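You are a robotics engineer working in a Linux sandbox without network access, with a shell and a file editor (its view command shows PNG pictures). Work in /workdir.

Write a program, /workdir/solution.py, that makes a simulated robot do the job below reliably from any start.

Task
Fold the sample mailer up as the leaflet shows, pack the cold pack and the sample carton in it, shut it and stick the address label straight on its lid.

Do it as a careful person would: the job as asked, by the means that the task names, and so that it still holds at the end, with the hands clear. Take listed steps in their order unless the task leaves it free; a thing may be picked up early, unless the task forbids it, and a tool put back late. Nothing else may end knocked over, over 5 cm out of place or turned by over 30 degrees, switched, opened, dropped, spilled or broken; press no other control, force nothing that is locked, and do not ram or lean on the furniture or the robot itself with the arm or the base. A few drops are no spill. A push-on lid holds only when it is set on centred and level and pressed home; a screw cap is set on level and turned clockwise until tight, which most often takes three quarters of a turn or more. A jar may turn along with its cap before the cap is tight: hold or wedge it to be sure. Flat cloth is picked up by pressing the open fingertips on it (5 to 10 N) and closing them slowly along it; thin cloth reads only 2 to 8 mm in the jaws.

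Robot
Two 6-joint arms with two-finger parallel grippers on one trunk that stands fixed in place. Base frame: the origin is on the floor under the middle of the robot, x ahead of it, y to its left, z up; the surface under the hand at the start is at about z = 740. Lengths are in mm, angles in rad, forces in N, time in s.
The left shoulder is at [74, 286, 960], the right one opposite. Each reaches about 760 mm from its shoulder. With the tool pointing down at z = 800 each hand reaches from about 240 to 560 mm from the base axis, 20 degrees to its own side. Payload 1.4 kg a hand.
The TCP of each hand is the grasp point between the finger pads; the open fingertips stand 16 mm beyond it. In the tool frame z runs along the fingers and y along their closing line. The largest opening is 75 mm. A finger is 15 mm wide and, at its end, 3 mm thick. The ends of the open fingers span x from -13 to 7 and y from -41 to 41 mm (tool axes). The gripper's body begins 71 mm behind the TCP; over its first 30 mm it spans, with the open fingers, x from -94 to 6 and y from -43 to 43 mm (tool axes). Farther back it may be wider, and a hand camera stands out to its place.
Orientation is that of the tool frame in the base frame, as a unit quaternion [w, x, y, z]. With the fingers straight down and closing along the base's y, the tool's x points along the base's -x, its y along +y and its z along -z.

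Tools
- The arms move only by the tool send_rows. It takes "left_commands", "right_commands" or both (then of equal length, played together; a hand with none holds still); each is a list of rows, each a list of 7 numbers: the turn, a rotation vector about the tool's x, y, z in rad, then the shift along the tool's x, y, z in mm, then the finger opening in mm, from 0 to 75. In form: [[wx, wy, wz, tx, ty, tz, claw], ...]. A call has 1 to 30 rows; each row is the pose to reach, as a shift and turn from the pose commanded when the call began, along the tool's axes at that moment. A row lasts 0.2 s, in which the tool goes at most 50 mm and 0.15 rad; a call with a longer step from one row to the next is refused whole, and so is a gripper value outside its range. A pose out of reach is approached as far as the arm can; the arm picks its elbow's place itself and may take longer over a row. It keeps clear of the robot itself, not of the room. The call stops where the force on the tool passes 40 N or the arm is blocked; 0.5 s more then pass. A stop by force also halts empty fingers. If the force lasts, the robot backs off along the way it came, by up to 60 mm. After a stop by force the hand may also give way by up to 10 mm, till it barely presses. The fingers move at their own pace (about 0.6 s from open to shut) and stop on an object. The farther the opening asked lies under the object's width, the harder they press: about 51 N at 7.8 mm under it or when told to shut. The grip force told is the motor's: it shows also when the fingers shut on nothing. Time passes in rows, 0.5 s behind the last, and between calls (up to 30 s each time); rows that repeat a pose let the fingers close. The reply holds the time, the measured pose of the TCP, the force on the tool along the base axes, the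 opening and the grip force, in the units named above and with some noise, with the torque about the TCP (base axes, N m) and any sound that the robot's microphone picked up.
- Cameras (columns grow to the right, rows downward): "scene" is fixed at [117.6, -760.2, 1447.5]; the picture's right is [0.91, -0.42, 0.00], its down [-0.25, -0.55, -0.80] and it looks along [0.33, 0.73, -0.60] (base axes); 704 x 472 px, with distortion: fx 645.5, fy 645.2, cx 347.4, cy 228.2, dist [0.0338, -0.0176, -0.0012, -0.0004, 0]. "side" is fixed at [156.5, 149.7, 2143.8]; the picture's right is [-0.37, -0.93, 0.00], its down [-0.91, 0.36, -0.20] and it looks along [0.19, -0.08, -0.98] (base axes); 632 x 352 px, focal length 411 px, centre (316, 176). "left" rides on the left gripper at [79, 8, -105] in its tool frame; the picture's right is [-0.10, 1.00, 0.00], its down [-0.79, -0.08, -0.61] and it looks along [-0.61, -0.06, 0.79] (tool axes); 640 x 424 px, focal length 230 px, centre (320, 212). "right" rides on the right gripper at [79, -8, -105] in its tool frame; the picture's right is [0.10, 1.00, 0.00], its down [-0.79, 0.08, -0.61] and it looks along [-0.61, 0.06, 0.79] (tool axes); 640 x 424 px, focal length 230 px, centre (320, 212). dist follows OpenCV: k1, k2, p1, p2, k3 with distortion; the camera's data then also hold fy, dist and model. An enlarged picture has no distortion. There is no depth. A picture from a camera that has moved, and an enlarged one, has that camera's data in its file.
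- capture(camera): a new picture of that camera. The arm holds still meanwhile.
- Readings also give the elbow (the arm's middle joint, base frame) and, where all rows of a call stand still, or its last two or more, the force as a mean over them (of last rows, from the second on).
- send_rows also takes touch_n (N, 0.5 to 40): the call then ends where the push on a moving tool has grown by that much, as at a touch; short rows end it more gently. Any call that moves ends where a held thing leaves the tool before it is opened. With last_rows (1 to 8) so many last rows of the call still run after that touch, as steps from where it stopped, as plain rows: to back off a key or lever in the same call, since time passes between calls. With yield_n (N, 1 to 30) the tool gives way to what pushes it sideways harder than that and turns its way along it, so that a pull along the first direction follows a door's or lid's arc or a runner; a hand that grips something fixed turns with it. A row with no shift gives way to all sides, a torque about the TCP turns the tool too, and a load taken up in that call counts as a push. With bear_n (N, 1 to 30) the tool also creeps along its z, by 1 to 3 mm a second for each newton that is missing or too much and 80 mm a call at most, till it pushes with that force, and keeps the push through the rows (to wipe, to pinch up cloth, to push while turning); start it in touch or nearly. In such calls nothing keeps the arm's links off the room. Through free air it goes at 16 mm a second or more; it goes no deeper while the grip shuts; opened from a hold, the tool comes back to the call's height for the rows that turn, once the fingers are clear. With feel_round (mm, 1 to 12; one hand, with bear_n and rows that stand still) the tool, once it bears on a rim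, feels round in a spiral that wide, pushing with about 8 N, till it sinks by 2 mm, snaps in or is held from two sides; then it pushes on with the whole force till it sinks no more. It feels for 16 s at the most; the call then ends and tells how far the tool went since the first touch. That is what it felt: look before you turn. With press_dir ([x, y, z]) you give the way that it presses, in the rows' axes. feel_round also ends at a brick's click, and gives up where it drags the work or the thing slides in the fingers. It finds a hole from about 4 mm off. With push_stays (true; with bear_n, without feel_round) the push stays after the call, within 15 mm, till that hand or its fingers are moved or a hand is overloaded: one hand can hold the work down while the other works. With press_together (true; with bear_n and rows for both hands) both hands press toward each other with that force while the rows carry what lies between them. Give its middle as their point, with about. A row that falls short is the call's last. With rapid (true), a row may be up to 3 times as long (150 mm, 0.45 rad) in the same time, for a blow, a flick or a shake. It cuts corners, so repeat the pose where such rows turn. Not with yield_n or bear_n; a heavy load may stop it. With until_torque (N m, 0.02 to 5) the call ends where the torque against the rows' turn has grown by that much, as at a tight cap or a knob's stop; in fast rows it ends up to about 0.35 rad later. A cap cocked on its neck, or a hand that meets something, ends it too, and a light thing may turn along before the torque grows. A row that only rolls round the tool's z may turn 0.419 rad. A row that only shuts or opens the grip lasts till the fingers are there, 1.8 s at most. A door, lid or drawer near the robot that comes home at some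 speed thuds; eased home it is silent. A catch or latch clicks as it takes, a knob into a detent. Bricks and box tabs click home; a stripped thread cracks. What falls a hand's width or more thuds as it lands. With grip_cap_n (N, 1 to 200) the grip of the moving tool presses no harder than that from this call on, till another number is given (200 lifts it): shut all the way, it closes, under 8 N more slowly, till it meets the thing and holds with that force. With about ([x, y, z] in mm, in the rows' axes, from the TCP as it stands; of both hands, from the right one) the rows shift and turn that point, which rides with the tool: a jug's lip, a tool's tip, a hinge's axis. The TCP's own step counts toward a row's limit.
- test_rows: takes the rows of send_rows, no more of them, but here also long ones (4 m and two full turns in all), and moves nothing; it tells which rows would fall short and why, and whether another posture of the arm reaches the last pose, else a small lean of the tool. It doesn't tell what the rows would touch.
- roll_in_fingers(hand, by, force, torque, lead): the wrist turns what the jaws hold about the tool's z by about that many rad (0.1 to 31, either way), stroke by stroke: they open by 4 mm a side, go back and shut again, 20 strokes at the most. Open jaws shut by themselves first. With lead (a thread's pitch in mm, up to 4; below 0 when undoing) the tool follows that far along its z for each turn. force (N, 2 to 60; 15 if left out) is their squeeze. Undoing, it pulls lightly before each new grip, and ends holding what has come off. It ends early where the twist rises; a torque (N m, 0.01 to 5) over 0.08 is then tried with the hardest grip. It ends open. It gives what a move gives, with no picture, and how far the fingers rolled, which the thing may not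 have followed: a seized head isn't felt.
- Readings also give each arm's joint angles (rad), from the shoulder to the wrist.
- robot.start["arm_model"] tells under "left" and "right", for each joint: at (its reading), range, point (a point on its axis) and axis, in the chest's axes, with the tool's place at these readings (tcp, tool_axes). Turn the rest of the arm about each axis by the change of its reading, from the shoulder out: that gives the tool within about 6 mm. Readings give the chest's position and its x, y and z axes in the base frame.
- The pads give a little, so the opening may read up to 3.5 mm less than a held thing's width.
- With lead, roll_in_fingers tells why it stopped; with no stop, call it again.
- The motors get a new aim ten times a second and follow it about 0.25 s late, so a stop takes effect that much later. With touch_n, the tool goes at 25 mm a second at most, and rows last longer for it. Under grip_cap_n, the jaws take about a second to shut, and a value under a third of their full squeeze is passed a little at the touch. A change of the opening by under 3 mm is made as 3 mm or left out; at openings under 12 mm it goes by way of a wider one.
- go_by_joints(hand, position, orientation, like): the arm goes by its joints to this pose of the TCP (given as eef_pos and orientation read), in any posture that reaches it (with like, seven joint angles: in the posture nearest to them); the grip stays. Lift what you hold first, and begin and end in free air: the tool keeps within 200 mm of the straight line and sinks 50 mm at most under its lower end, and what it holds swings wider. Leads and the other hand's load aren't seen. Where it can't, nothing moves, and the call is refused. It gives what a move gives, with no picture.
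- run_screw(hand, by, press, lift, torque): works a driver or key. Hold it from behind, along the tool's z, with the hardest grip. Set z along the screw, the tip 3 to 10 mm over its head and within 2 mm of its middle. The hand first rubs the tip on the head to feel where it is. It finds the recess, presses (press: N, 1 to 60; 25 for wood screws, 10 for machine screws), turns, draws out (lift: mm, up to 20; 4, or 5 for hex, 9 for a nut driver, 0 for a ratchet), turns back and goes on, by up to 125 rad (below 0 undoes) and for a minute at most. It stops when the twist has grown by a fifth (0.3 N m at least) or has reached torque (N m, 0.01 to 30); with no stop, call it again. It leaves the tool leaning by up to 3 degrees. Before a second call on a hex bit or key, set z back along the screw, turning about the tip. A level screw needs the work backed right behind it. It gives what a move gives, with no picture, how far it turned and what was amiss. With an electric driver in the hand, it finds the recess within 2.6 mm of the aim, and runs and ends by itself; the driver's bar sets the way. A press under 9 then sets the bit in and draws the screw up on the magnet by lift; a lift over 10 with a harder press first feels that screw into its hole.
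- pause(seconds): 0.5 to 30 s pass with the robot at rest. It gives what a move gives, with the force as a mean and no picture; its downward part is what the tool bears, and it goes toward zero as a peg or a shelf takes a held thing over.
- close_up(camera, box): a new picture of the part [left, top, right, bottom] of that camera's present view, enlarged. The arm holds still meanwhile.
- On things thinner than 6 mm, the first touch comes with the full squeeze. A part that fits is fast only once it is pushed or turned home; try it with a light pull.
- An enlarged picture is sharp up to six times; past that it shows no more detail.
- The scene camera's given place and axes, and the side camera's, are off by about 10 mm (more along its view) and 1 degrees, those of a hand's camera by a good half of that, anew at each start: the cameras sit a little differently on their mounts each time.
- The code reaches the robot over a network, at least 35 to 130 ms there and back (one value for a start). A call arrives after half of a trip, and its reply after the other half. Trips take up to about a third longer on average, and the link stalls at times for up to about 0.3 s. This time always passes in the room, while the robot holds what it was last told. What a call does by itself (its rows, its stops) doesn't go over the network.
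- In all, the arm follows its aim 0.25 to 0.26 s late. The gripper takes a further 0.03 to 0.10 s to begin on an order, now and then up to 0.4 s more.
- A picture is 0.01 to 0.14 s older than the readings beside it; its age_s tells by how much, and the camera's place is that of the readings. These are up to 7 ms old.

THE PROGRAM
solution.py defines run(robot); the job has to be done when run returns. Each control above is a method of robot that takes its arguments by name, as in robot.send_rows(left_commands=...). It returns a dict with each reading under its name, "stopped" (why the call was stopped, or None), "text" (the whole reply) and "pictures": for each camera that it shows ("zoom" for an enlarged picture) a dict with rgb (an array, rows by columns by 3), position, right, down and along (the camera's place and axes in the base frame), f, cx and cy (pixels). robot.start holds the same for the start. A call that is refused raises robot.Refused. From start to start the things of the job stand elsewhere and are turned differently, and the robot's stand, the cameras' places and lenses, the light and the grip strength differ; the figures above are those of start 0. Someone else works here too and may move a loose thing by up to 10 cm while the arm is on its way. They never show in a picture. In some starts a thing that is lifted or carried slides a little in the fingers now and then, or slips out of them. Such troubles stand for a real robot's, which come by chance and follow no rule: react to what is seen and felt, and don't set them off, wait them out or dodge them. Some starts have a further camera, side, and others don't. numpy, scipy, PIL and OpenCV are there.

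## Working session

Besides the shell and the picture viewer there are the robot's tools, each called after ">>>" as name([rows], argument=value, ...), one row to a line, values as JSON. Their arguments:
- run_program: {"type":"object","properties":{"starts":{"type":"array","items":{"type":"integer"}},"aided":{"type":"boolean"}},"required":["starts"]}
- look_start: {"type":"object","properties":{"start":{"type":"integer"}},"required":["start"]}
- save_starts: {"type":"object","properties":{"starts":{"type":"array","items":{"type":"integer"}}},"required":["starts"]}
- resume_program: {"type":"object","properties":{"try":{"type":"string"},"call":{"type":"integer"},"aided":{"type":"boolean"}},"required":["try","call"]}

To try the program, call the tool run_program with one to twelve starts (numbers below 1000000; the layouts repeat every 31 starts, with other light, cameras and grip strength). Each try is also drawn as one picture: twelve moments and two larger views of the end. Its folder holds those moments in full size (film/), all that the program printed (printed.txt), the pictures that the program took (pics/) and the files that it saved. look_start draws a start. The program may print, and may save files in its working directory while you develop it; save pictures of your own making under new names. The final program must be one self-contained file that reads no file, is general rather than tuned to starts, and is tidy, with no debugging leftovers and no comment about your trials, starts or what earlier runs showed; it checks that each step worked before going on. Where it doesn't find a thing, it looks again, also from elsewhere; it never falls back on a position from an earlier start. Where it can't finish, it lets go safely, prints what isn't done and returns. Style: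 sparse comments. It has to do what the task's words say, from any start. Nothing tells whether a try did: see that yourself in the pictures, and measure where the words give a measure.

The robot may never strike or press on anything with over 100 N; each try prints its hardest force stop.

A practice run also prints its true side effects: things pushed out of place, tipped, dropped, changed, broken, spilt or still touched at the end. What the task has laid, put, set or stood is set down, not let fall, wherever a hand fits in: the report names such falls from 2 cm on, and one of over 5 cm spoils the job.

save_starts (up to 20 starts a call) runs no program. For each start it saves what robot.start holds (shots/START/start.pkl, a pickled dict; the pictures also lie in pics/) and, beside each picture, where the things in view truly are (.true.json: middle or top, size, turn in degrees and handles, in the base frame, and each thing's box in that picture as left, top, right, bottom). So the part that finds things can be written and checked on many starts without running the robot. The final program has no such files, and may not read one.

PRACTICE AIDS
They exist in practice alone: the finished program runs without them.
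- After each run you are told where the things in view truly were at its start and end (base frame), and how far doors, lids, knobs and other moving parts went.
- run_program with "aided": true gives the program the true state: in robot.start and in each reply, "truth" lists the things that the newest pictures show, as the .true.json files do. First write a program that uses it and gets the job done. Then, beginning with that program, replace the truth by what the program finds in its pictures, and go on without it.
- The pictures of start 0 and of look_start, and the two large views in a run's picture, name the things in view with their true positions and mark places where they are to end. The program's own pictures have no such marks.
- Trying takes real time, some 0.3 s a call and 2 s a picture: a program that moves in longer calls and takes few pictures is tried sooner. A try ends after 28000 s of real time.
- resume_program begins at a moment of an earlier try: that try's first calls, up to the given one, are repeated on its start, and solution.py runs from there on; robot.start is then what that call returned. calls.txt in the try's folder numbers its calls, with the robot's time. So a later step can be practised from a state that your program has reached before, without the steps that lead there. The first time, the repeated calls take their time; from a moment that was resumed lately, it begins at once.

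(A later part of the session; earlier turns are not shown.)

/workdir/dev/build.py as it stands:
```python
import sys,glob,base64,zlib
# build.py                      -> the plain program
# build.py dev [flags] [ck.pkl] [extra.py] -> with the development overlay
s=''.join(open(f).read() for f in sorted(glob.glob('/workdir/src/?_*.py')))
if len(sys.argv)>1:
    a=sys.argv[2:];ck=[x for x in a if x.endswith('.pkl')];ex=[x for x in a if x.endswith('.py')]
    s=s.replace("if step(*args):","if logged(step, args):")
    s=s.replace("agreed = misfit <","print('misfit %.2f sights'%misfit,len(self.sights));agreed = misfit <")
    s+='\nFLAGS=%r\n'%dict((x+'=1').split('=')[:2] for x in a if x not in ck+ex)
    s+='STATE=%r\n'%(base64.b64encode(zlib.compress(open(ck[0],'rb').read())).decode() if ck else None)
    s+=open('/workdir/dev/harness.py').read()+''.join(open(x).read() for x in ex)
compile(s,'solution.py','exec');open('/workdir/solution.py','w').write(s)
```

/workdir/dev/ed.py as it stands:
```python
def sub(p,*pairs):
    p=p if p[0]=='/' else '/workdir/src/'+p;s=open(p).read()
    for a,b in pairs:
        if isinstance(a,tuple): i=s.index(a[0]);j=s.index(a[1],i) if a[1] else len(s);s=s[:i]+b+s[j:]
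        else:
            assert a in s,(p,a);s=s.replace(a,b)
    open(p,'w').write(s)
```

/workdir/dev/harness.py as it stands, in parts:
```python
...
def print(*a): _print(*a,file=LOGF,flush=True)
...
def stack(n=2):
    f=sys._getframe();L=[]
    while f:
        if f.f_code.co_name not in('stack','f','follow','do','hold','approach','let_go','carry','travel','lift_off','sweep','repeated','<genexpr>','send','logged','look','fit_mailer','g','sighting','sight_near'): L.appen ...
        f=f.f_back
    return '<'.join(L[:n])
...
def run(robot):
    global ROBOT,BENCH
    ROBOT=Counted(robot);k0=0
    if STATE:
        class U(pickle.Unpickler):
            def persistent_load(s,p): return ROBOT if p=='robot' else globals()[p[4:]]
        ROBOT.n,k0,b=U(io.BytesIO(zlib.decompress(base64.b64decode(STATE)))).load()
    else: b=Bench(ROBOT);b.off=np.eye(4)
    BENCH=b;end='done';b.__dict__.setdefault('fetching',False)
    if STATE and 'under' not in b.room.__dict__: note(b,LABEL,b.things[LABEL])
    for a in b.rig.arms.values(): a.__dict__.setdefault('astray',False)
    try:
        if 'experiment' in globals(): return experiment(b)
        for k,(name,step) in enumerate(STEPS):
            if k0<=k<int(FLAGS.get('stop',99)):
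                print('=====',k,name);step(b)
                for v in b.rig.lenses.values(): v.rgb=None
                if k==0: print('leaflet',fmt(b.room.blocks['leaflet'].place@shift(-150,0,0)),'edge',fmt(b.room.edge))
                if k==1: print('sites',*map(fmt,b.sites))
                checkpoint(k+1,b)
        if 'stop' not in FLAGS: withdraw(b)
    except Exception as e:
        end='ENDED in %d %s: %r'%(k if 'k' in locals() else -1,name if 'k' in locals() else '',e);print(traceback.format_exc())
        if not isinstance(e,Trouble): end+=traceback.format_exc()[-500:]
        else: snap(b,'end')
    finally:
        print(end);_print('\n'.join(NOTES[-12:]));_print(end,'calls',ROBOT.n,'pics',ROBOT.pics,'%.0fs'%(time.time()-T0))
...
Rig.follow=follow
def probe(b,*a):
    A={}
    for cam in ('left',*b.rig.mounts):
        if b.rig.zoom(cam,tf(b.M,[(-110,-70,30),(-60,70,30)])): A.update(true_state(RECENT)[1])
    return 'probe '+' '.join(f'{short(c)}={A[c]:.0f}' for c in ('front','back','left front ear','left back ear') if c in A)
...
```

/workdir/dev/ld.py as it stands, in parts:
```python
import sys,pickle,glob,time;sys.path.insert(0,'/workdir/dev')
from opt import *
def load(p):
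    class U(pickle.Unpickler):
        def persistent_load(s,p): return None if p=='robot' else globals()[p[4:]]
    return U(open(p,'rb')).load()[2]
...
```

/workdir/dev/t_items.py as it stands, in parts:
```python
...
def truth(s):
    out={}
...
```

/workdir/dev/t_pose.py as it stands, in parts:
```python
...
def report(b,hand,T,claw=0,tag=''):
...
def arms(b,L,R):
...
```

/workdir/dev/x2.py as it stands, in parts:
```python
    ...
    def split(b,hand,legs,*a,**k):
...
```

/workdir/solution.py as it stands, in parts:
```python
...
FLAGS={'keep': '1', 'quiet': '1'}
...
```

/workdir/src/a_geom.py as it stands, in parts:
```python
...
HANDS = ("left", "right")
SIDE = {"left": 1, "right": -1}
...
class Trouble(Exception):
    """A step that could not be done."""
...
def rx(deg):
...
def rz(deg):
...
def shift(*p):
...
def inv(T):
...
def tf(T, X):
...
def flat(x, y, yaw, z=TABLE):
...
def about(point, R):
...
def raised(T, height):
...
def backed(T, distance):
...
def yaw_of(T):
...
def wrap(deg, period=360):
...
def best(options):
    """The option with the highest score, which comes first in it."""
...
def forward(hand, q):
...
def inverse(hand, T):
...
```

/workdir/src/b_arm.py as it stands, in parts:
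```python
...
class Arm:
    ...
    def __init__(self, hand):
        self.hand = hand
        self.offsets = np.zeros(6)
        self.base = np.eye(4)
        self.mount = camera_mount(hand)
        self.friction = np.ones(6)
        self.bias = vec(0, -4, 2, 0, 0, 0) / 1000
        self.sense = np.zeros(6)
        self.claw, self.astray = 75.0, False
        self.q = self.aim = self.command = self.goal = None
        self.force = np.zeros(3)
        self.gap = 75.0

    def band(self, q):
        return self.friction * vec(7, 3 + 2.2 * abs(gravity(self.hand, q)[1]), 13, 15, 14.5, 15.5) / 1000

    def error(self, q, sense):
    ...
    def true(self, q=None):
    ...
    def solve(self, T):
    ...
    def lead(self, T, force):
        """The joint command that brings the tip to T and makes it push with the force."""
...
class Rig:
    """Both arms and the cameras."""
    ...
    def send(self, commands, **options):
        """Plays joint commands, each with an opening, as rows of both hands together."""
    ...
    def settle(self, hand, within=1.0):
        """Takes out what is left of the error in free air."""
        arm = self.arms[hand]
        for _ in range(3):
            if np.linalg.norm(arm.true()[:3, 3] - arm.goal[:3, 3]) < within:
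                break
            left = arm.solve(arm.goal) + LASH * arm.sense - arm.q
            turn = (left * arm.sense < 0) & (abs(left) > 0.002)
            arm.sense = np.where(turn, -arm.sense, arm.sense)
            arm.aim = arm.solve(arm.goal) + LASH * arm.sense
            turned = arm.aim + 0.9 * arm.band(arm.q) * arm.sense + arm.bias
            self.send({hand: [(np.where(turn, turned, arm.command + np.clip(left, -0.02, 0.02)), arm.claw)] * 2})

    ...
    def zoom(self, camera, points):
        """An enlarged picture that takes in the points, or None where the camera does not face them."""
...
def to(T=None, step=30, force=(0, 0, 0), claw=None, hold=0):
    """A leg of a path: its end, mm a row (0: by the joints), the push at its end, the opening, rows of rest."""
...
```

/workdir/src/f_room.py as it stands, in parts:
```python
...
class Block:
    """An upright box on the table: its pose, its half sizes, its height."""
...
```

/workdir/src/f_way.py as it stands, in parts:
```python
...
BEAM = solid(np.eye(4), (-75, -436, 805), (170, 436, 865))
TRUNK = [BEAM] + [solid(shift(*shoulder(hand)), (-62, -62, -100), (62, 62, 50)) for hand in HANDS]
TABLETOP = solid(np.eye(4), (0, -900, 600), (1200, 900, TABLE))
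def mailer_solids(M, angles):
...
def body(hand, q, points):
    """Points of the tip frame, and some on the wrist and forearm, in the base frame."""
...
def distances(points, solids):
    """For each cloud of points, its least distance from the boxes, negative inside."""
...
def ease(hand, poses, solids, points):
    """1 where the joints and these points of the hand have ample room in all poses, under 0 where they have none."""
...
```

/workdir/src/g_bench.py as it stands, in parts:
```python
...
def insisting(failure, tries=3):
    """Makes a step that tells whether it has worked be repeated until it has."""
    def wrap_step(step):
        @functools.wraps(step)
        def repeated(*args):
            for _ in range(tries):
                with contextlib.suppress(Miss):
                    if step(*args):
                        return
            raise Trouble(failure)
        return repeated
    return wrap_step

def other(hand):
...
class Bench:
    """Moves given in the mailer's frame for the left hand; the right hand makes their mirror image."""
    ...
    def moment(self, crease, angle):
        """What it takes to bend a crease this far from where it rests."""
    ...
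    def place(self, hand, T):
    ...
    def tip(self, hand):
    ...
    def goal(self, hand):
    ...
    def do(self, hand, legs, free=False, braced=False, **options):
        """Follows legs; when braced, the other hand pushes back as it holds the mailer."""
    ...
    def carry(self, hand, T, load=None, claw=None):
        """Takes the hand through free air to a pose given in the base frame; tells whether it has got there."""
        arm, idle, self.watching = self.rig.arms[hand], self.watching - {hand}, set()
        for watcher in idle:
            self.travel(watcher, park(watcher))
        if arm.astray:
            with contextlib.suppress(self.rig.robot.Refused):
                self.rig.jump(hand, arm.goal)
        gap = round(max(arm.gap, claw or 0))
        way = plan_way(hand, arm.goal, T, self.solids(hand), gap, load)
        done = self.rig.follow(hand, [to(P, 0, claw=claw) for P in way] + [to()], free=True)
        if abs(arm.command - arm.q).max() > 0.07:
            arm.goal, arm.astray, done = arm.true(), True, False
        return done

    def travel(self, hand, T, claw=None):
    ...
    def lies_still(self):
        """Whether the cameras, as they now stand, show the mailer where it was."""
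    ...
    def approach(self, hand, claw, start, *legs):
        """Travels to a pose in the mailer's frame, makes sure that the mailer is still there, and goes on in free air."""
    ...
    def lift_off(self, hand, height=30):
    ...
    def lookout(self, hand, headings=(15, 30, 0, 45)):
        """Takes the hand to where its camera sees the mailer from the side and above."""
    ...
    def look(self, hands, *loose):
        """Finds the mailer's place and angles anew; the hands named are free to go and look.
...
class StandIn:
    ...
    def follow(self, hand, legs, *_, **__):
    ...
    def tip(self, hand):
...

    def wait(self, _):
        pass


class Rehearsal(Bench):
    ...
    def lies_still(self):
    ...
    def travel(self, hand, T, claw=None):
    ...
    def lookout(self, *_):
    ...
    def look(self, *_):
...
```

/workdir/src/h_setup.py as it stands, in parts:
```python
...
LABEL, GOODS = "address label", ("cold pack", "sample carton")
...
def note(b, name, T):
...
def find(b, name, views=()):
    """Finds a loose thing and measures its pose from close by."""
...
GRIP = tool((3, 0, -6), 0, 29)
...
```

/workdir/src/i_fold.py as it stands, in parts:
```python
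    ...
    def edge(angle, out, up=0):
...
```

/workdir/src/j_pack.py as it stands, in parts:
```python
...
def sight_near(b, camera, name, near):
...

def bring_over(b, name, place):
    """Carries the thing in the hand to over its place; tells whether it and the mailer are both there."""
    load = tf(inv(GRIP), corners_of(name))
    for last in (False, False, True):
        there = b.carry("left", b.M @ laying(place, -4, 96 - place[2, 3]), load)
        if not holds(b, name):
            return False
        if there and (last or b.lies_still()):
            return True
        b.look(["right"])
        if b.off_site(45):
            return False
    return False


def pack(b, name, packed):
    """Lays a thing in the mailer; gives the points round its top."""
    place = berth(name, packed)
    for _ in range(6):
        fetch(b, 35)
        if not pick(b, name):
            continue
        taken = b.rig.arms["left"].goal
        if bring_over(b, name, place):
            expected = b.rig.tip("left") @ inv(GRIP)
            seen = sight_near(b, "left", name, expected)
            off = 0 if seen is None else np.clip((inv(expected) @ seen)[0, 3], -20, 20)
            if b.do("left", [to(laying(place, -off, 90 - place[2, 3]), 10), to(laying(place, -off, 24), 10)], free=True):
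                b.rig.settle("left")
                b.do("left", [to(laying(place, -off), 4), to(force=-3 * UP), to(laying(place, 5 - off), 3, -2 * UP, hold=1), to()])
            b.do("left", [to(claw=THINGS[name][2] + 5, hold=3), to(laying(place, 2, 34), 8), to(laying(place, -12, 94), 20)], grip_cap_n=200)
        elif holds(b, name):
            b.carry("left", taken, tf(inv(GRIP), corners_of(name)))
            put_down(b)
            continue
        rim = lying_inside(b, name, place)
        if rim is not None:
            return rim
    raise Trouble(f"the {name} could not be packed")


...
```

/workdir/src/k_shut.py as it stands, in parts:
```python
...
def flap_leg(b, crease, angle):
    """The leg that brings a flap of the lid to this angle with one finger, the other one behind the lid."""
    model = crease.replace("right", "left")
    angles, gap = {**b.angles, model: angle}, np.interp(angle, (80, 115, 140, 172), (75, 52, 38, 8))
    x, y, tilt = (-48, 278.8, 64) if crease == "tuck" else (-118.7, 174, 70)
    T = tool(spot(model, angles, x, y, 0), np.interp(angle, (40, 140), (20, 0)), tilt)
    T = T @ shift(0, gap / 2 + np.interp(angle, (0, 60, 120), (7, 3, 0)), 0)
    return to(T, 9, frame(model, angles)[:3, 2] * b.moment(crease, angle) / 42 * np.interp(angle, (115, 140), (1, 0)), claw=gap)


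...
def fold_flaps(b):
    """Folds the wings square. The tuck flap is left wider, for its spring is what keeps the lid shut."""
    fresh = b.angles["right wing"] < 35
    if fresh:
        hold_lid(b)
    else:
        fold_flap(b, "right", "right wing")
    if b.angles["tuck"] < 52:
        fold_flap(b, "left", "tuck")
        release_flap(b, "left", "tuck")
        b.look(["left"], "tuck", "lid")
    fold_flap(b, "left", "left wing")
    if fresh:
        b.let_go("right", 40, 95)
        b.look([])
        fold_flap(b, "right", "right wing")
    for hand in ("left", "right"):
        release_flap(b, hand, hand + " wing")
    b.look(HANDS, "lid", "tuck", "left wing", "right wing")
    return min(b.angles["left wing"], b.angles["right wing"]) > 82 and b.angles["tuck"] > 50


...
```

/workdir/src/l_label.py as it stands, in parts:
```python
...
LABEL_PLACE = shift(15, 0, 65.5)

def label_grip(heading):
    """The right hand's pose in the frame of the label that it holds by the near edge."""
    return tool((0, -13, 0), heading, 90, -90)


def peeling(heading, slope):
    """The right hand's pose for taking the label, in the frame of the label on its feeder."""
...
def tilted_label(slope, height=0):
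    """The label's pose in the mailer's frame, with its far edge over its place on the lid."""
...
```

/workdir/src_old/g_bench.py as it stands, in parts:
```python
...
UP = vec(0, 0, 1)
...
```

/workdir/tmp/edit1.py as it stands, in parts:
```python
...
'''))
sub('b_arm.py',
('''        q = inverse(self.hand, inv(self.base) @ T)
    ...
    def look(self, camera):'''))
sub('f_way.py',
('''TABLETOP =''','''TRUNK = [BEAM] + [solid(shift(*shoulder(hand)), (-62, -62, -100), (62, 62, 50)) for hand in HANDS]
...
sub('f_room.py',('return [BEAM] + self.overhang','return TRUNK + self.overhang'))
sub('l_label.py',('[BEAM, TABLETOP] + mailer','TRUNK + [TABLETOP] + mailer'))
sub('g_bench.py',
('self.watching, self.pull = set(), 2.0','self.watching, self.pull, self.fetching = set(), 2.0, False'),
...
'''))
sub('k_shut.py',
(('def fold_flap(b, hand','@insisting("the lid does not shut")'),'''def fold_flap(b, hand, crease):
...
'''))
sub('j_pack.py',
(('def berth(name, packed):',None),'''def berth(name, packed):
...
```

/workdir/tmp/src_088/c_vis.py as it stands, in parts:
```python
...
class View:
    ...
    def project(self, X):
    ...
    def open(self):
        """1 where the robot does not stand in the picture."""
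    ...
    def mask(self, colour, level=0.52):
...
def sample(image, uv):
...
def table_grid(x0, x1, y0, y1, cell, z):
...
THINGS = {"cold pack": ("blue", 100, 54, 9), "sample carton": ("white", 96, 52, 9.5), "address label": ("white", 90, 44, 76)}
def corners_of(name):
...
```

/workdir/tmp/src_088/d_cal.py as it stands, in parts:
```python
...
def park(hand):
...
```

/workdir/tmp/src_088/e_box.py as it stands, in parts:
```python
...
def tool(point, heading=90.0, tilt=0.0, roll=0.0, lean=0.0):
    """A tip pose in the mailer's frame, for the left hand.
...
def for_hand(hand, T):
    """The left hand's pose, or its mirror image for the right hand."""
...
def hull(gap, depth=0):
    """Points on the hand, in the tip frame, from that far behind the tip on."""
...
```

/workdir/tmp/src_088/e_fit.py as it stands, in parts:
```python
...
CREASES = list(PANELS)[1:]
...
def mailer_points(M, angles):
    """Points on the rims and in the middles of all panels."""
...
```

```bash
cd /workdir && grep -E 'm(619|624|628|631|650|654|657|660|666|671|674|675|677|681) ' runs/092_start5/log.txt; grep -n -A14 'look 128 ' runs/092_start0/log.txt | cut -c1-150;  grep -A10 'take_ear 149' runs/092_start0/log.txt | cut -c1-150; cat dev/e39.py dev/e40.py; sed -n '624,660p' runs/092_start5/calls.txt | cut -c1-150
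```

```text
   m619 peel_label r [-205   79   97] lag [ 0 -2  1] F [0 0 0] g40 dq [ -4  16 -11 -34  17  23] 
   m624 peel_label r [-196  117   76] lag [ 2 -4 -2] F [0 0 0] g40 dq [  8  16 -16  25  10  14] 
   m628 peel_label r [-196  117   76] lag [-2  4  3] F [0 0 0] g5 dq [  2 -19  -1 -32 -17  13] 
   m631 peel_label r [-192   98  126] lag [ 2 -2  1] F [0 0 0] g0 dq [  4 -23  13  22  -7  12] 
   m650 peel_label r [-212   74   97] lag [-3  0  0] F [0 0 0] g40 dq [-15  16 -21 -21   6  16] 
   m654 peel_label r [-202  114   76] lag [ 1 -2 -3] F [0 0 0] g40 dq [  9  23 -14  17  13  19] 
   m657 peel_label r [-202  114   76] lag [-1  2  3] F [0 0 0] g8 dq [  7  14   6 -17  -9  -8] 
   m660 peel_label r [-199   94  126] lag [0 0 0] F [0 0 0] g0 dq [ -6 -28  10  36 -10  -3] 
   m666 lay_label r [-15  -7  95] lag [2 1 2] F [0 0 0] g0 dq [  9  15  10 -30  10  14] 
   m671 lay_label r [-16  -5  91] lag [-2 -1 -1] F [0 0 0] g0 dq [ -4  11 -16 -15  -3 -12] 
   m674 lay_label r [-16  -5  84] lag [1 1 0] F [ 0  0 -1] g0 dq [ -4  23  12  -4 -10  10] 
   m675 lay_label r [-16  -7  78] lag [3 2 6] F [ 0  0 -1] g12 dq [  9  15  11 -15  12  12] 
   m677 lay_label l [15 12 74] lag [-3 -2  1] F [0 0 0] g44 dq [  7  11  37 -29  -9 -15] 
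   m681 lay_label l [15 12 66] lag [-3 -3  2] F [ 0  0 -8] g44 dq [  4  68  23 -22  16 -17] 
114:  look 128 raise_walls le ri sc si share 0.75 moved (-0.6 0.6 -0.2) err (-0.7 0.5 -0.1) |  | off  0.3s
115-   m129 lift_ear l [-156   84   50] lag [2 1 1] F [0 0 0] g0 dq [ -3  20 -16   3  16  17] 
116-   m130 lift_ear l [-156   84   -1] lag [ 3 -1  2] F [ 0  0 -2] g0 dq [  3  38  14 -15  16   5] 
117-   m132 lift_ear l [-163   84   51] lag [1 1 3] F [0 0 0] g0 dq [ -6 -37  18 -22 -23 -18] 
118-> take_ear 132
119-   m133 lift_ear l [-156   84   50] lag [ 2 -2 -1] F [0 0 0] g0 dq [  4  32 -22 -10 -17  10] 
120-   m134 lift_ear l [-156   84   -1] lag [2 0 3] F [ 0  0 -2] g0 dq [  5  37  19 -20  -8   7] 
121-   m136 lift_ear l [-163   84   51] lag [2 0 3] F [0 0 0] g0 dq [ -2 -34  11 -14 -20 -12] 
122-   m137 lookout l [-101   -7  215] lag [ 3 -2  1] F [0 0 0] g60 dq [  8 -19   7 -13 -17 -12] 
123-  look 141 take_ear le ri sc si share 0.75 moved (0.0 -0.4 0.0) err (-0.7 0.0 -0.1) | LBE2 | off LBE-10 0.9s
124-   m142 take_ear l [-153   92   44] lag [3 0 5] F [0 0 0] g34 dq [ -2  24 -19 -16 -31  14] 
125-   m143 take_ear l [-91  92  19] lag [34 -2  4] F [0 0 0] g34 dq [  67   30  -22 -112  -11   25] 
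126-   m144 take_ear l [-153   92   44] lag [-1 -1  3] F [0 0 0] g34 dq [ -7 -34  14  23 -26 -21] 
127-   m145 lookout l [-101   -7  215] lag [ 0 -1 -1] F [0 0 0] g60 dq [  3 -20  13  15  17 -19] 
128-  look 149 take_ear le ri sc si share 0.76 moved (0.1 0.2 -0.0) err (-0.5 0.3 -0.1) | LBE2 | off  0.3s
> take_ear 149
   m150 lift_ear l [-156   84   50] lag [3 3 4] F [0 0 0] g0 dq [ -2  25 -32  15  12  18] 
   m151 lift_ear l [-156   84   -1] lag [0 1 3] F [ 0  0 -2] g0 dq [  3  37  15 -17 -10   6] 
   m153 lift_ear l [-163   84   51] lag [1 3 4] F [0 0 0] g0 dq [ -2 -37  11 -19 -16 -18] 
   m154 lookout l [-101   -7  215] lag [-3 -2 -1] F [0 0 0] g60 dq [  2 -22  16  -5 -16 -18] 
  look 158 take_ear le ri sc si share 0.74 moved (-0.3 -0.1 0.0) err (-0.9 0.2 -0.1) | LBE16 | off LBE-12 1.0s
   m159 take_ear l [-153   92   44] lag [ 1 -1  5] F [0 0 0] g34 dq [ -2  23 -24  -5 -30  11] 
   m160 take_ear l [-91  92  19] lag [2 1 1] F [0 0 0] g34 dq [  6  27 -24 -25  15  21] 
   m161 take_ear l [-97  92   9] lag [ 1 -2  0] F [0 0 0] g2 dq [ -2  28 -19 -16 -32 -20] 
   m162 take_ear r [-41  80  33] lag [-2 -5 -2] F [0 0 0] g0 dq [  7 -31 -11  25  -6  -7] 
   m163 shove r [-413 -183  200] lag [ 3  3 -1] F [0 0 0] g0 dq [  6 -11  10  17  12  24] 
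def lab(b,tag):
    if globals().get('DRY'): return
    t=b.rig.robot.last.get('address label');print(tag,t and {k:t[k] for k in t if k not in('name','box')},'gap',b.rig.arms['right'].gap,b.rig.reply['right_gripper_force'])
def run(robot):
    robot,(rig,b)=restore(robot)
    b.room=Room();b.room.blocks['feeder']=Block(flat(534,-265,-54),(60,59),76)
    L=b.off@flat(485,-301,-54,816)
    b.travel('left',park('left'))
    G=shift(0,-8,0)@pose(rx(-42))@tool((0,0,0),118,90,-90);P=L@G
    b.travel('right',backed(P,50),40);rig.follow(free=True,right=[to(P,8,hold=1)]);rig.settle('right',within=.6)
    peek(rig,L[:3,3],'open',50);tipcam(rig,'right','open',60);lab(b,'open')
    rig.follow(right=[to(claw=20,hold=1),to(claw=0,hold=4)]);peek(rig,L[:3,3],'shut',50);tipcam(rig,'right','shut',60);lab(b,'shut')
    rig.follow(right=[to(L@shift(0,-3,8)@G,3),to(L@shift(0,-10,25)@G,5),to(L@shift(0,-20,50)@G,8,hold=2)]);peek(rig,L[:3,3]+(0,0,30),'up',70);tipcam(rig,'right','up',60);lab(b,'up');print(inv(L)@rig.tip('right'))
    checkpoint('label',robot,(rig,b,G))
def lab(b,tag):
    if globals().get('DRY'): return
    t=truth_now(b.rig,['address label']).get('address label');print(tag,t and {k:t[k] for k in t if k not in('name','box','size','centre')},t and tf(inv(b.M)@b.off,t['centre']),'gap',b.rig.arms['right'].gap,'tip',tf(inv(b.M),b.rig.tip('right')[:3,3]),b.rig.reply.get('heard'))
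def run(robot):
    robot,(rig,b,G)=restore(robot)
    H=shift(0,-13,0)@tool((0,0,0),118,90,-90)
    P=lambda el,z=0,gap=0:b.M@shift(15,0,65.5+z)@about((0,22,0),rx(-el))@shift(0,0,gap/2)@H
    def see(t): lab(b,t)
    b.travel('right',P(31,30));rig.follow(free=True,right=[to(P(31,10),8,hold=1)]);rig.settle('right')
    rig.follow(right=[to(P(31,0),2),to(force=(0,0,-1),hold=1)])
    D=shift(-5,0,-11)@P(31,0,12)
    rig.follow(right=[to(P(31,0,12),3,claw=12,hold=3),to(D,2,(0,0,-1),hold=2)]);see('down')
    T=tool((13,13,68),-25,35,90)
    b.travel('left',b.M@raised(T,40),0);b.do(free=True,left=[to(raised(T,8),8)]);rig.settle('left')
    b.do(left=[to(T,2),to(force=(0,0,-3),hold=2)]);see('pin3');wh(b,'left')
    b.do(left=[to(force=(0,0,-7),hold=2)]);see('pin7');wh(b,'left')
    for x in (5,10,20,30):
        rig.follow(right=[to(shift(-x,0,0)@D,2,(0,0,0),hold=2)]);see('back%d'%x)
    rig.follow(right=[to(shift(-34,0,40)@D,6,hold=2)]);see('up');wh(b,'left')
    b.do(left=[to(),to(raised(T,50),8)]);see('off')
    checkpoint('stuck',robot,(rig,b))
    T=tool((0,0,65),0,0,90)
    b.do(left=[to(raised(T,10),8),to(T,3),to(force=(0,0,-2),hold=1),to(shift(0,-15,0)@T,3,(0,-2,-2),hold=2)]);see('drag');wh(b,'left')
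    b.do(left=[to(),to(raised(T,50),8)]);see('off');relocate(b)
624 1206.6 s send_rows
625 1207.6 s send_rows
626 1208.6 s send_rows
627 1209.6 s send_rows
628 1213.6 s send_rows
629 1216.4 s send_rows
630 1216.5 s capture
631 1217.3 s send_rows
632 1218.1 s go_by_joints
633 1220.5 s send_rows
634 1220.5 s close_up
635 1220.6 s close_up
636 1220.8 s close_up
637 1222.4 s send_rows
638 1223.4 s send_rows
639 1224.6 s send_rows
640 1225.6 s send_rows
641 1226.4 s go_by_joints
642 1230.1 s send_rows
643 1230.2 s close_up
644 1232.5 s send_rows
645 1232.6 s close_up
646 1234.0 s send_rows
647 1239.4 s send_rows
648 1244.2 s send_rows
649 1244.2 s capture
650 1249.3 s send_rows
651 1250.3 s send_rows
652 1251.4 s send_rows
653 1251.5 s close_up
654 1253.5 s send_rows
655 1254.5 s send_rows
656 1255.5 s send_rows
657 1259.5 s send_rows
658 1261.4 s send_rows
659 1261.5 s capture
660 1262.9 s send_rows
```

```bash
cd /workdir && ls runs/092_start5/pics | grep -E '^(46|47|49|62[23]|653|670)' | tr '\n' ' '; ls runs/092_start5/pics | wc -l; ls runs/092_start5/pics | tail -5; cat dev/mont.py
```

```text
464_zoom.json 464_zoom.png 465_zoom.json 465_zoom.png 466_zoom.json 466_zoom.png 467_zoom.json 467_zoom.png 471_zoom.json 471_zoom.png 472_zoom.json 472_zoom.png 473_zoom.json 473_zoom.png 474_zoom.json 474_zoom.png 477_zoom.json 477_zoom.png 478_zoom.json 478_zoom.png 479_zoom.json 479_zoom.png 495_zoom.json 495_zoom.png 496_zoom.json 496_zoom.png 497_zoom.json 497_zoom.png 498_zoom.json 498_zoom.png 670_zoom.json 670_zoom.png 466
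749_zoom.png
750_zoom.json
750_zoom.png
751_zoom.json
751_zoom.png
import sys,cv2,numpy as np
# mont.py out cols scale gamma files...
out,cols,sc,g=sys.argv[1],int(sys.argv[2]),float(sys.argv[3]),float(sys.argv[4])
ims=[]
for f in sys.argv[5:]:
    im=cv2.imread(f); im=(255*(im/255.)**g).astype(np.uint8)
    im=cv2.resize(im,None,fx=sc,fy=sc,interpolation=cv2.INTER_AREA if sc<1 else cv2.INTER_CUBIC)
    cv2.putText(im,f.split('/')[-1][:-4],(4,14),0,0.5,(0,255,255),1);ims.append(im)
H=max(i.shape[0] for i in ims);W=max(i.shape[1] for i in ims)
rows=(len(ims)+cols-1)//cols
M=np.zeros((H*rows,W*cols,3),np.uint8)
for k,i in enumerate(ims): M[k//cols*H:k//cols*H+i.shape[0],k%cols*W:k%cols*W+i.shape[1]]=i
cv2.imwrite(out,M)
```

```bash
cd /workdir && cat > dev/pc.py <<'E'
import sys,glob,subprocess
# pc.py run cols scale gamma calls... -> tmp/m.png
run='/workdir/runs/'+sys.argv[1]
def table(run):
    calls=[int(l.split()[0]) for l in open(run+'/calls.txt') if l.split() and l.split()[-1] in('capture','close_up')]
    pics=[p for p in sorted(glob.glob(run+'/pics/*.png'),key=lambda p:int(p.split('/')[-1].split('_')[0])) if '/000_' not in p]
    return dict(zip(calls[-len(pics):],pics)),len(calls),len(pics)
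if __name__=='__main__':
    T,a,b=table(run);F=[T[int(c)] for c in sys.argv[5:]];print(a,b,F)
    subprocess.run(['python','/workdir/dev/mont.py','/workdir/tmp/m.png',*sys.argv[2:5],*F])
E
python dev/pc.py 092_start5 3 0.7 0.8 467 497 623 653 670 695
```

```text
229 229 ['/workdir/runs/092_start5/pics/517_zoom.png', '/workdir/runs/092_start5/pics/548_zoom.png', '/workdir/runs/092_start5/pics/679_zoom.png', '/workdir/runs/092_start5/pics/709_zoom.png', '/workdir/runs/092_start5/pics/726_zoom.png', '/workdir/runs/092_start5/pics/751_zoom.png']
```

View /workdir/tmp/m.png

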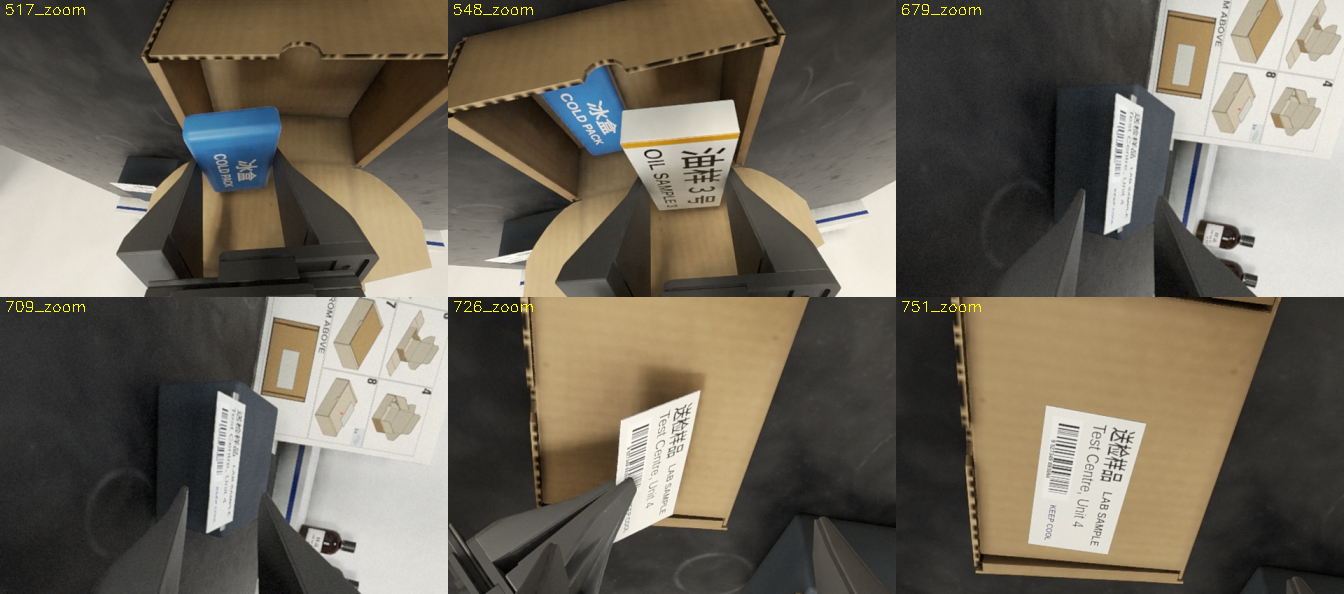

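```bash
cd /workdir && cat dev/opt.py | head -8; cat > dev/t_lab.py <<'E'
import sys;sys.path.insert(0,'/workdir/dev')
from t_items import *
A=dict.fromkeys(CREASES,90.)
def lay(M,heading):
    solids=TRUNK+[TABLETOP]+mailer_solids(M,A)
    return max(ease("right",[raised(M@tilted_label(s),z)@label_grip(heading) for z in(30,0,-6)],solids,hull(12,48)) for s in(28,31,34))
if len(sys.argv)==1:
  for yaw in(-95,-90,-80,-70):
    print('yaw',yaw)
    for x in(340,370,400,430):
        print(x,' | '.join('y%d '%y+''.join('%d'%np.clip(lay(flat(x,y,yaw),h)*10,0,9) for h in range(80,161,10)) for y in(120,60,0,-60)))
for s in range(31):
    t=truth(s)['address label'];L=flat(*t['centre'][:2],wrap(t['yaw']+90,180)-90,816)
    print(s,np.round(L[:2,3]),round(yaw_of(L)),''.join('%d'%np.clip(10*max(ease("right",[backed(L@peeling(h,sl),d) for d in(0,50)],TRUNK+[TABLETOP],hull(40,48)) for sl in range(15,51,5)),0,9) for h in range(80,161,10)),end='\n' if s%3==2 else '   ')
E
python dev/t_lab.py; python - <<'E'
import sys;sys.path.insert(0,'/workdir/dev')
from t_pose import *
b=load('runs/092_start0/ck_6.pkl');print(b.M[:2,3],yaw_of(b.M),b.sites[-1][:2,3])
T=tool((-85,-12,6),0,0,90,19);report(b,'left',T,8);P=b.place('left',T);q=inverse('left',P);pts=body('left',q,hull(8))
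d=np.array([distances(p[None],TRUNK) for p in pts]);print(pts[d.argsort()[:4]],np.sort(d)[:4]);a=b.rig.arms['left'];print(forward('left',a.solve(P))[:3,3],P[:3,3])
pts=body('left',a.solve(P),hull(8));print([distances(pts,[k]) for k in TRUNK])
E
```

```text
import glob,itertools,numpy as np
exec(''.join(open(f).read() for f in sorted(glob.glob('/workdir/src/?_*.py'))))
np.set_printoptions(precision=1,suppress=True,linewidth=200)
BALL=np.vstack([np.eye(3),-np.eye(3),[(a,b,c) for a in(-1,1) for b in(-1,1) for c in(-1,1)]]);BALL=BALL/np.linalg.norm(BALL,axis=1)[:,None]
PLACES=((380,0),(405,0),(380,80),(405,80))
def cloud(h,q,claw,depth=45):
    H=hull(claw);pts=links(h,q)[1]
    return np.vstack([tf(forward(h,q),H[H[:,2]<-depth])]+[p+38*BALL for p in(pts[3],pts[4],.7*pts[3]+.3*pts[2])])
yaw -95
340 y120 000000000 | y60 000000000 | y0 000000000 | y-60 000000000
370 y120 000000000 | y60 000000000 | y0 000012000 | y-60 000130000
400 y120 000000000 | y60 000001000 | y0 000022000 | y-60 000342000
430 y120 000000000 | y60 000011000 | y0 000132000 | y-60 001352000
yaw -90
340 y120 000000000 | y60 000001000 | y0 000010000 | y-60 000100000
370 y120 000000000 | y60 000011000 | y0 000132000 | y-60 001341000
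400 y120 000011000 | y60 000022000 | y0 000332000 | y-60 003552000
430 y120 000021000 | y60 000122000 | y0 001342000 | y-60 014552000
yaw -80
340 y120 000022000 | y60 000232000 | y0 002452000 | y-60 012122000
370 y120 000232000 | y60 001342000 | y0 004552000 | y-60 045552000
400 y120 000332000 | y60 002452000 | y0 025652000 | y-60 157652000
430 y120 002342000 | y60 014552000 | y0 046652000 | y-60 368652000
yaw -70
340 y120 003452000 | y60 014652000 | y0 046652000 | y-60 322352000
370 y120 014552000 | y60 035652000 | y0 368652000 | y-60 666652000
400 y120 035652000 | y60 256652000 | y0 578652000 | y-60 798652000
430 y120 146652000 | y60 467652000 | y0 688652000 | y-60 998652000
0 [ 537. -322.] -70 999999000   1 [ 543. -312.] -119 246899954   2 [ 457. -328.] -52 999940000
3 [ 432. -361.] -118 058999951   4 [ 655. -391.] -56 998000000   5 [ 537. -177.] -89 899999961
6 [ 641. -278.] -96 999999950   7 [ 425. -259.] -57 999999000   8 [ 413. -388.] -55 999910000
9 [ 582. -142.] -130 000031110   10 [ 486. -392.] -127 036899954   11 [ 531. -207.] -60 999999000
12 [ 513. -202.] -122 001022320   13 [ 547. -182.] -103 357899954   14 [ 482. -318.] -96 999999950
15 [ 417. -281.] -84 899999950   16 [ 485. -301.] -54 999990000   17 [ 546. -391.] -74 999990000
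18 [ 495. -149.] -103 013578852   19 [ 387. -309.] -122 000002751   20 [ 302. -342.] -54 039982000
21 [ 447. -219.] -126 000000000   22 [ 528. -309.] -102 999999951   23 [ 414. -316.] -91 899999950
24 [ 475. -290.] -114 035799952   25 [ 428. -335.] -73 999999000   26 [ 448. -380.] -95 999999920
27 [ 557. -226.] -106 568999964   28 [ 406. -326.] -90 789999950   29 [ 561. -289.] -113 568999964
30 [ 487. -287.] -110 247999952   [340.7  56.4] -90.4240978974605 [342.5  60. ]
 left [329.3 141.5 746. ] q [0.56, 0.4, 2.33, 0.13, 1.74, 0.53] margin 0.73 beam 25 feeder 382 leaflet 368 cold pa 117 sample  166 table 42
[[194.8 122.5 844.6]
 [195.1 162.5 844.6]
 [203.9 122.5 818.1]
 [204.2 162.5 818.1]] [24.8 25.1 33.9 34.2]
[331.1 140.4 749.9] [329.3 141.5 746. ]
[np.float64(24.440615316417393), np.float64(104.7578096629789), np.float64(364.53621186154)]
```

```bash
cd /workdir && cp -r src tmp/src_092 && python - <<'E'
import sys;sys.path.insert(0,'dev')
from ed import sub
sub('b_arm.py',
("        self.friction = np.ones(6)\n","        self.friction, self.trim = np.ones(6), np.zeros(6)\n"),
("13, 15, 14.5, 15.5) / 1000\n","13, 15, 14.5, 15.5) / 1000 + self.trim\n"),
(('        """Takes out what is left of the error in free air."""',"    def wait("),'''        """Takes out what is left of the error in free air, with each joint's friction as it shows right here."""
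        arm = self.arms[hand]
        for _ in range(3):
            if np.linalg.norm(arm.true()[:3, 3] - arm.goal[:3, 3]) < within:
                break
            band = arm.band(arm.q) - arm.trim
            arm.trim = np.clip((arm.command - arm.q - arm.bias) * arm.sense - band, -0.45 * band, 0.6 * band)
            arm.aim = arm.q
            self.send({hand: [(arm.lead(arm.goal, arm.force), arm.claw)] * 2})

'''))
sub('g_bench.py',
("        gap = round(max(arm.gap, claw or 0))\n","        arm.trim, gap = np.zeros(6), round(max(arm.gap, claw or 0))\n"))
sub('f_way.py',
("TRUNK = [BEAM] + [solid","TRUNK = [(BEAM[0], BEAM[1] + 11)] + [solid"))
sub('k_shut.py',
("""    x, y, tilt = (-48, 278.8, 64) if crease == "tuck" else (-118.7, 174, 70)""","""    x, y, tilt, lever = (-48, 278.8, 64, 42) if crease == "tuck" else (-114.7, 174, 70, 38)"""),
("b.moment(crease, angle) / 42 *","b.moment(crease, angle) / lever *"),
("""    for hand in ("left", "right"):
        release_flap""","""    b.look([])
    for hand in HANDS:
        release_flap"""),
('b.angles["right wing"]) > 82','b.angles["right wing"]) > 76'))
sub('j_pack.py',
("""def bring_over(b, name, place):""",'''def slid_back(b, name):
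    """How far the thing in the hand sticks out toward the camera, beyond where it was taken."""
    colour, length, _, height = THINGS[name]
    view, grid = b.rig.look("left"), table_grid(-length / 2 - 28, -length / 2 - 3, -12, 12, 1, -height)
    shown = sample(view.mask(colour), view.project(tf(b.rig.tip("left") @ inv(GRIP), grid))).mean(0) > 0.6
    return 3 + len(shown) - shown.argmax() if shown.any() else 0


def bring_over(b, name, place):'''),
(("""            expected = b.rig.tip("left") @ inv(GRIP)""","""            b.do("left", [to(claw=THINGS"""),"""            y = 2 + slid_back(b, name)
            if b.do("left", [to(laying(place, y, 90 - place[2, 3]), 8), to(laying(place, y, 24), 8)], free=True):
                b.rig.settle("left", 1.5)
                b.do("left", [to(laying(place, y), 4), to(force=-3 * UP), to(laying(place, y + 4), 3, -2 * UP, hold=1), to()])
"""))
sub('l_label.py',
(("def label_grip(heading):",None),'''def label_grip(hand, heading):
    """The hand's pose in the frame of the label that it holds by the near edge."""
    return for_hand(hand, tool((0, -9, 0), heading, 90, 90))


def peeling(hand, heading, slope):
    """The hand's pose for taking the label, in the frame of the label on its feeder."""
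    return shift(0, 3, 0) @ about((0, -9, 0), rx(-slope)) @ label_grip(hand, heading)


def tilted_label(slope, height=0):
    """The label's pose in the mailer's frame, with its far edge over its place on the lid."""
    return raised(LABEL_PLACE, height) @ about((0, 22, 0), rx(-slope))


def plan_label(b, M, hands=HANDS):
    """How easily the label goes from its feeder to the lid at M; the hand, its heading, and its slopes at both ends."""
    solids, options = TRUNK + [TABLETOP] + mailer_solids(M, b.angles), []
    for hand in hands:
        for heading in range(30, 111, 10):
            taking = best((ease(hand, [backed(b.things[LABEL] @ peeling(hand, heading, slope), d) for d in (0, 45)], solids, hull(40, 48))
                           - abs(slope - 20) / 120, slope) for slope in range(15, 46, 5))
            laying = best((ease(hand, [M @ tilted_label(slope, z) @ label_grip(hand, heading) for z in (30, -6)], solids, hull(12, 48))
                           - abs(slope - 31) / 200, slope) for slope in (28, 31, 34))
            options.append((min(taking[0], laying[0]) + taking[0] / 10 - abs(heading - 80) / 500, hand, heading, taking[1], laying[1]))
    return best(options)


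def pushed_on(b, hand, length):
    """Where the shut mailer gets when the hand pushes its own end of the front wall on by this length."""
    return b.M @ shift(0, length, 0) @ about((-62 * SIDE[hand], -60, 0), rz(-0.35 * length * SIDE[hand]))


def turn_mailer(b):
    """Turns the shut mailer toward the hand that is to lay the label, if that makes it easier."""
    options = [(plan_label(b, b.M)[0] + 0.1, None, 0)]
    for hand in HANDS:
        for length in (25, 45, 65):
            M = pushed_on(b, hand, length)
            if distances(mailer_points(M, b.angles), b.room.solids()) > 25:
                options.append((plan_label(b, M, [hand])[0] - length / 600, hand, length))
    _, hand, length = best(options)
    if hand:
        start = tool((-62, -82, 35), 0, 35)
        b.approach(hand, 0, raised(start, 55), to(start, 10))
        b.do(hand, [to(shift(0, 18 + length, 0) @ start, 5, (0, 1, 0), hold=1), to(start, 12), to(raised(start, 55), 20)])
        b.M = pushed_on(b, hand, length)
        b.look(HANDS)


def peel_label(b, hand, heading, slope):
    """Takes the label off its feeder by the free edge."""
    T, grip = b.things[LABEL], peeling(hand, heading, slope)
    b.travel(other(hand), park(other(hand)))
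    b.travel(hand, backed(T @ grip, 45), 40)
    b.rig.follow(hand, [to(T @ grip, 8, hold=1)], free=True)
    b.rig.settle(hand, 1.5)
    b.rig.follow(hand, [to(claw=20, hold=1), to(claw=0, hold=6)], grip_cap_n=10)
    b.rig.follow(hand, [to(T @ shift(0, -back, up) @ grip, step) for back, up, step in ((1, 8, 3), (6, 25, 5), (18, 50, 8))])


def label_seen(b, hand, expected):
    """The label's pose in the frame of the one expected, as this hand's camera sees it, else None."""
    for headings in ((15, 30, 0, 45), (-30, -15, -45)):
        b.lookout(hand, headings)
        seen = sight_near(b, hand, LABEL, expected)
        if seen is not None:
            return flat(*(inv(expected) @ seen)[:2, 3], wrap(yaw_of(inv(expected) @ seen), 180), 0)
    return None


def press_label(b, hand, y, claw):
    """Sets the fingertips down on the label, to the left and right of its middle."""
    poses = [tool(tf(LABEL_PLACE, (0, y, 0.5)) * (SIDE[hand], 1, 1), 0, 0, roll, lean) for roll in (90, -90) for lean in (0, -10, -20, -30)]
    solids = b.solids(hand)
    T = best((ease(hand, [b.place(hand, raised(T, z)) for z in (0, 40)], solids, hull(claw, 40)) - k / 200, T) for k, T in enumerate(poses))[1]
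    b.travel(hand, b.place(hand, raised(T, 30)), claw)
    b.do(hand, [to(raised(T, 8), 8, hold=1)], free=True)
    b.rig.settle(hand, 2)
    b.do(hand, [to(T, 2), to(force=-4 * UP, hold=1), to(force=-8 * UP, hold=2)])


@insisting("the label did not come onto the lid")
def lay_label(b):
    find(b, LABEL)
    _, hand, heading, taking, laying = plan_label(b, b.M)
    peel_label(b, hand, heading, taking)
    grip = label_grip(hand, heading)
    for _ in range(3):
        if b.carry(hand, b.M @ tilted_label(laying, 30) @ grip, tf(inv(grip), corners_of(LABEL))) and b.lies_still():
            break
        b.rig.follow(hand, [to(raised(b.rig.arms[hand].goal, 30), 12)], free=True)
        b.look([other(hand)])
    b.rig.follow(hand, [to(b.M @ tilted_label(laying, 12) @ grip, 8, hold=1)], free=True)
    off = label_seen(b, other(hand), b.rig.tip(hand) @ inv(grip))
    if off is None:
        b.rig.follow(hand, [to(b.M @ tilted_label(laying, 50) @ grip, 12, claw=40)], grip_cap_n=200)
        return False
    touching = b.M @ tilted_label(laying) @ inv(off) @ grip
    b.rig.follow(hand, [to(raised(touching, 7), 3, hold=1)])
    b.rig.settle(hand, 1.5)
    b.rig.follow(hand, [to(touching, 2), to(force=-UP, hold=1)])
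    opened, away = shift(*6 * b.M[:3, :3] @ tilted_label(laying)[:3, 2]) @ touching, -b.M[:3, 1]
    lowered = shift(*4 * away - 10 * UP) @ opened
    b.rig.follow(hand, [to(opened, 3, claw=12, hold=3), to(lowered, 2, -UP, hold=2)], grip_cap_n=200)
    press_label(b, other(hand), 13, 44)
    b.rig.follow(hand, [to(shift(*30 * away) @ lowered, 2, hold=1), to(shift(*36 * away + 40 * UP) @ lowered, 8)])
    b.lift_off(other(hand))
    b.travel(hand, park(hand))
    for y, claw in ((0, 0), (-12, 64), (12, 64)):
        press_label(b, other(hand), y, claw)
        b.lift_off(other(hand))
    return True


def stick_label(b):
    for _ in range(2):
        turn_mailer(b)
    lay_label(b)
    b.look(HANDS, "lid")
    off = label_seen(b, "left", b.M @ LABEL_PLACE)
    if off is None or abs(yaw_of(off)) > 6:
        raise Trouble("the label does not lie straight on the lid")
'''))
sub('/workdir/dev/harness.py',
("a.__dict__.setdefault('astray',False)","a.__dict__.setdefault('trim',np.zeros(6))"),
("    return r\nRig.follow=follow","""        if 'lab' in FLAGS and 'lay_label' in stack(4) and 'find' not in stack(2) and ROBOT.n>0 and not k.get('free'):
            v=rig.zoom('scene',tf(b.M,[(-100,-80,60),(100,80,100),(100,-80,60),(-100,80,100)]));t=ROBOT.last.get(LABEL)
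            if v: cv2.imwrite(f'l{ROBOT.n:03d}.jpg',v.rgb[:,:,::-1],[1,92])
            if t: X=inv(b.M)@b.off@flat(*t['centre'][:2],t['yaw'],t['centre'][2]);print('  label',ROBOT.n,X[:3,3],'%.1f'%yaw_of(X),'tilt',t.get('tilt'))
    return r
Rig.follow=follow
_settle=Rig.settle
def settle(rig,hand,*a):
    n=ROBOT.n;arm=rig.arms[hand];e=(arm.goal-arm.true())[:3,3];_settle(rig,hand,*a);print('   m%d settle %d'%(ROBOT.n,ROBOT.n-n),e,(arm.goal-arm.true())[:3,3])
Rig.settle=settle"""),
(("def probe(b,*a):",None),""))
E
cat > dev/t_lab.py <<'E'
import sys;sys.path.insert(0,'/workdir/dev')
from t_items import *
import pickle
for s in map(int,sys.argv[1:]):
    st=pickle.load(open(f'/workdir/shots/{s}/start.pkl','rb'));t=truth(s);b=Bench(type('R',(),{'start':st}))
    n=LABEL;note(b,n,flat(*t[n]['centre'][:2],t[n]['yaw']));b.angles=dict.fromkeys(CREASES,90.);b.M=flat(350,60,-90);b.room.blocks['leaflet']=Block(flat(850,0,0),(150,240),260)
    b.approach=b.do=b.look=lambda *a,**k:None
    t0=time.time();turn_mailer(b);turn_mailer(b);p=plan_label(b,b.M);print(s,b.M[:2,3].round(),round(yaw_of(b.M)),'%.2f'%p[0],p[1:],'%.1fs'%(time.time()-t0))
E
sed -i '1s/$/;import time/' dev/t_lab.py; python dev/t_lab.py $(seq 0 30)
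```

```text
0 [397.  92.] -58 0.96 ('right', 90, 20, 34) 0.9s
1 [386.  78.] -67 0.69 ('right', 80, 25, 34) 0.9s
2 [397.  92.] -58 0.96 ('right', 90, 20, 34) 0.9s
3 [376.  46.] -106 0.65 ('left', 80, 15, 34) 1.0s
4 [397.  92.] -58 0.96 ('right', 90, 20, 34) 0.8s
5 [397.  92.] -58 0.96 ('right', 90, 25, 34) 1.2s
6 [397.  92.] -58 0.96 ('right', 90, 20, 34) 1.1s
7 [397.  92.] -58 0.95 ('right', 90, 30, 34) 0.9s
8 [397.  92.] -58 0.96 ('right', 90, 25, 34) 0.9s
9 [386.  42.] -113 0.90 ('left', 90, 20, 34) 1.0s
10 [386.  78.] -67 0.63 ('right', 70, 40, 34) 0.9s
11 [397.  92.] -58 0.96 ('right', 90, 20, 34) 1.0s
12 [386.  42.] -113 0.90 ('left', 90, 25, 34) 1.1s
13 [386.  78.] -67 0.74 ('right', 80, 25, 34) 1.3s
14 [386.  78.] -67 0.76 ('right', 80, 40, 34) 1.2s
15 [386.  78.] -67 0.75 ('right', 80, 45, 34) 1.0s
16 [397.  92.] -58 0.96 ('right', 90, 20, 34) 0.9s
17 [397.  92.] -58 0.96 ('right', 90, 20, 34) 0.9s
18 [376.  74.] -74 0.54 ('right', 70, 30, 34) 1.2s
19 [365.  52.] -99 0.61 ('left', 70, 20, 34) 1.1s
20 [386.  78.] -67 0.63 ('right', 70, 45, 34) 0.9s
21 [386.  42.] -113 0.83 ('left', 80, 35, 34) 1.1s
22 [397.  92.] -58 0.95 ('right', 90, 30, 34) 1.1s
23 [386.  78.] -67 0.74 ('right', 80, 45, 34) 1.0s
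24 [386.  42.] -113 0.83 ('left', 80, 15, 34) 1.1s
25 [397.  92.] -58 0.94 ('right', 90, 35, 34) 0.9s
26 [386.  78.] -67 0.76 ('right', 80, 35, 34) 1.0s
27 [386.  42.] -113 0.83 ('left', 80, 15, 34) 1.3s
28 [386.  78.] -67 0.75 ('right', 80, 45, 34) 1.0s
29 [386.  78.] -67 0.75 ('right', 80, 25, 34) 1.0s
30 [386.  42.] -113 0.82 ('left', 80, 15, 34) 1.2s
```

```bash
cd /workdir && python - <<'E'
import sys;sys.path.insert(0,'dev')
from ed import sub
sub('l_label.py',
("options = [(plan_label(b, b.M)[0] + 0.1, None, 0)]","options = [(min(0.7, plan_label(b, b.M)[0] + 0.05), None, 0)]"),
("(plan_label(b, M, [hand])[0] - length / 600, hand, length)","(min(0.75, plan_label(b, M, [hand])[0]) - length / 600, hand, length)"))
E
python dev/t_lab.py 0 3 9 18 19 21; python dev/t_choose.py 21 9 3 15; python dev/build.py dev keep quiet lab
```

```text
0 [397.  92.] -58 0.96 ('right', 90, 20, 34) 1.0s
3 [376.  46.] -106 0.65 ('left', 80, 15, 34) 1.0s
9 [388.  34.] -114 0.96 ('left', 90, 20, 34) 0.9s
18 [376.  74.] -74 0.54 ('right', 70, 30, 34) 1.2s
19 [365.  52.] -99 0.61 ('left', 70, 20, 34) 1.0s
21 [388.  34.] -114 0.83 ('left', 80, 35, 34) 1.1s
21 10s |440  60  -80 m0.36 b99 f16 l14|440  60  -80 m0.20 b91 f16 l14 r[58, -25, 15]|425  90  -80 m0.15 b29 f11 l99 r[184, 0, 15]|418 170  -90 m0.35 b66 f35 l99|425 130  -80 m0.33 b41 f86 l99|410 160 -100 m0.48 b40 f32 l99|380 150  -77 m0.27 b37 f28 l99 co[619 505]>[560 500] sa[576 372]>[380 520]
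 9 10s |440  20  -83 m0.31 b99 f12 l14|440  20  -83 m0.26 b96 f12 l14|440  20  -83 m0.30 b48 f26 l99|388 -70  -90 m0.32 b36 f28 l99|410 -70  -90 m0.50 b41 f36 l99|410 -70  -90 m0.68 b82 f59 l99|372  70  -84 m0.29 b39 f34 l99 co[593 321]>[600 503]
 3 10s |440 -30  -80 m0.31 b99 f58 l62|440 -30  -80 m0.29 b91 f57 l62|440 -30  -80 m0.31 b41 f27 l99|425  30  -90 m0.37 b74 f29 l99|410  30  -90 m0.31 b41 f99 l99|410  90  -90 m0.75 b82 f31 l99|380  90  -80 m0.30 b40 f98 l99 sa[487 210]>[360 440]
15 10s |365 -70  -93 m0.39 b95 f 1 l44|365 -70  -93 m0.23 b21 f 1 l42|380 -40  -96 m0.22 b15 f-0 l21 r[184, 0, 15]|388 140  -90 m0.50 b36 f36 l89|410  30  -90 m0.31 b41 f26 l35|388 180  -90 m0.46 b61 f29 l99|388 120  -77 m0.31 b44 f30 l55
```

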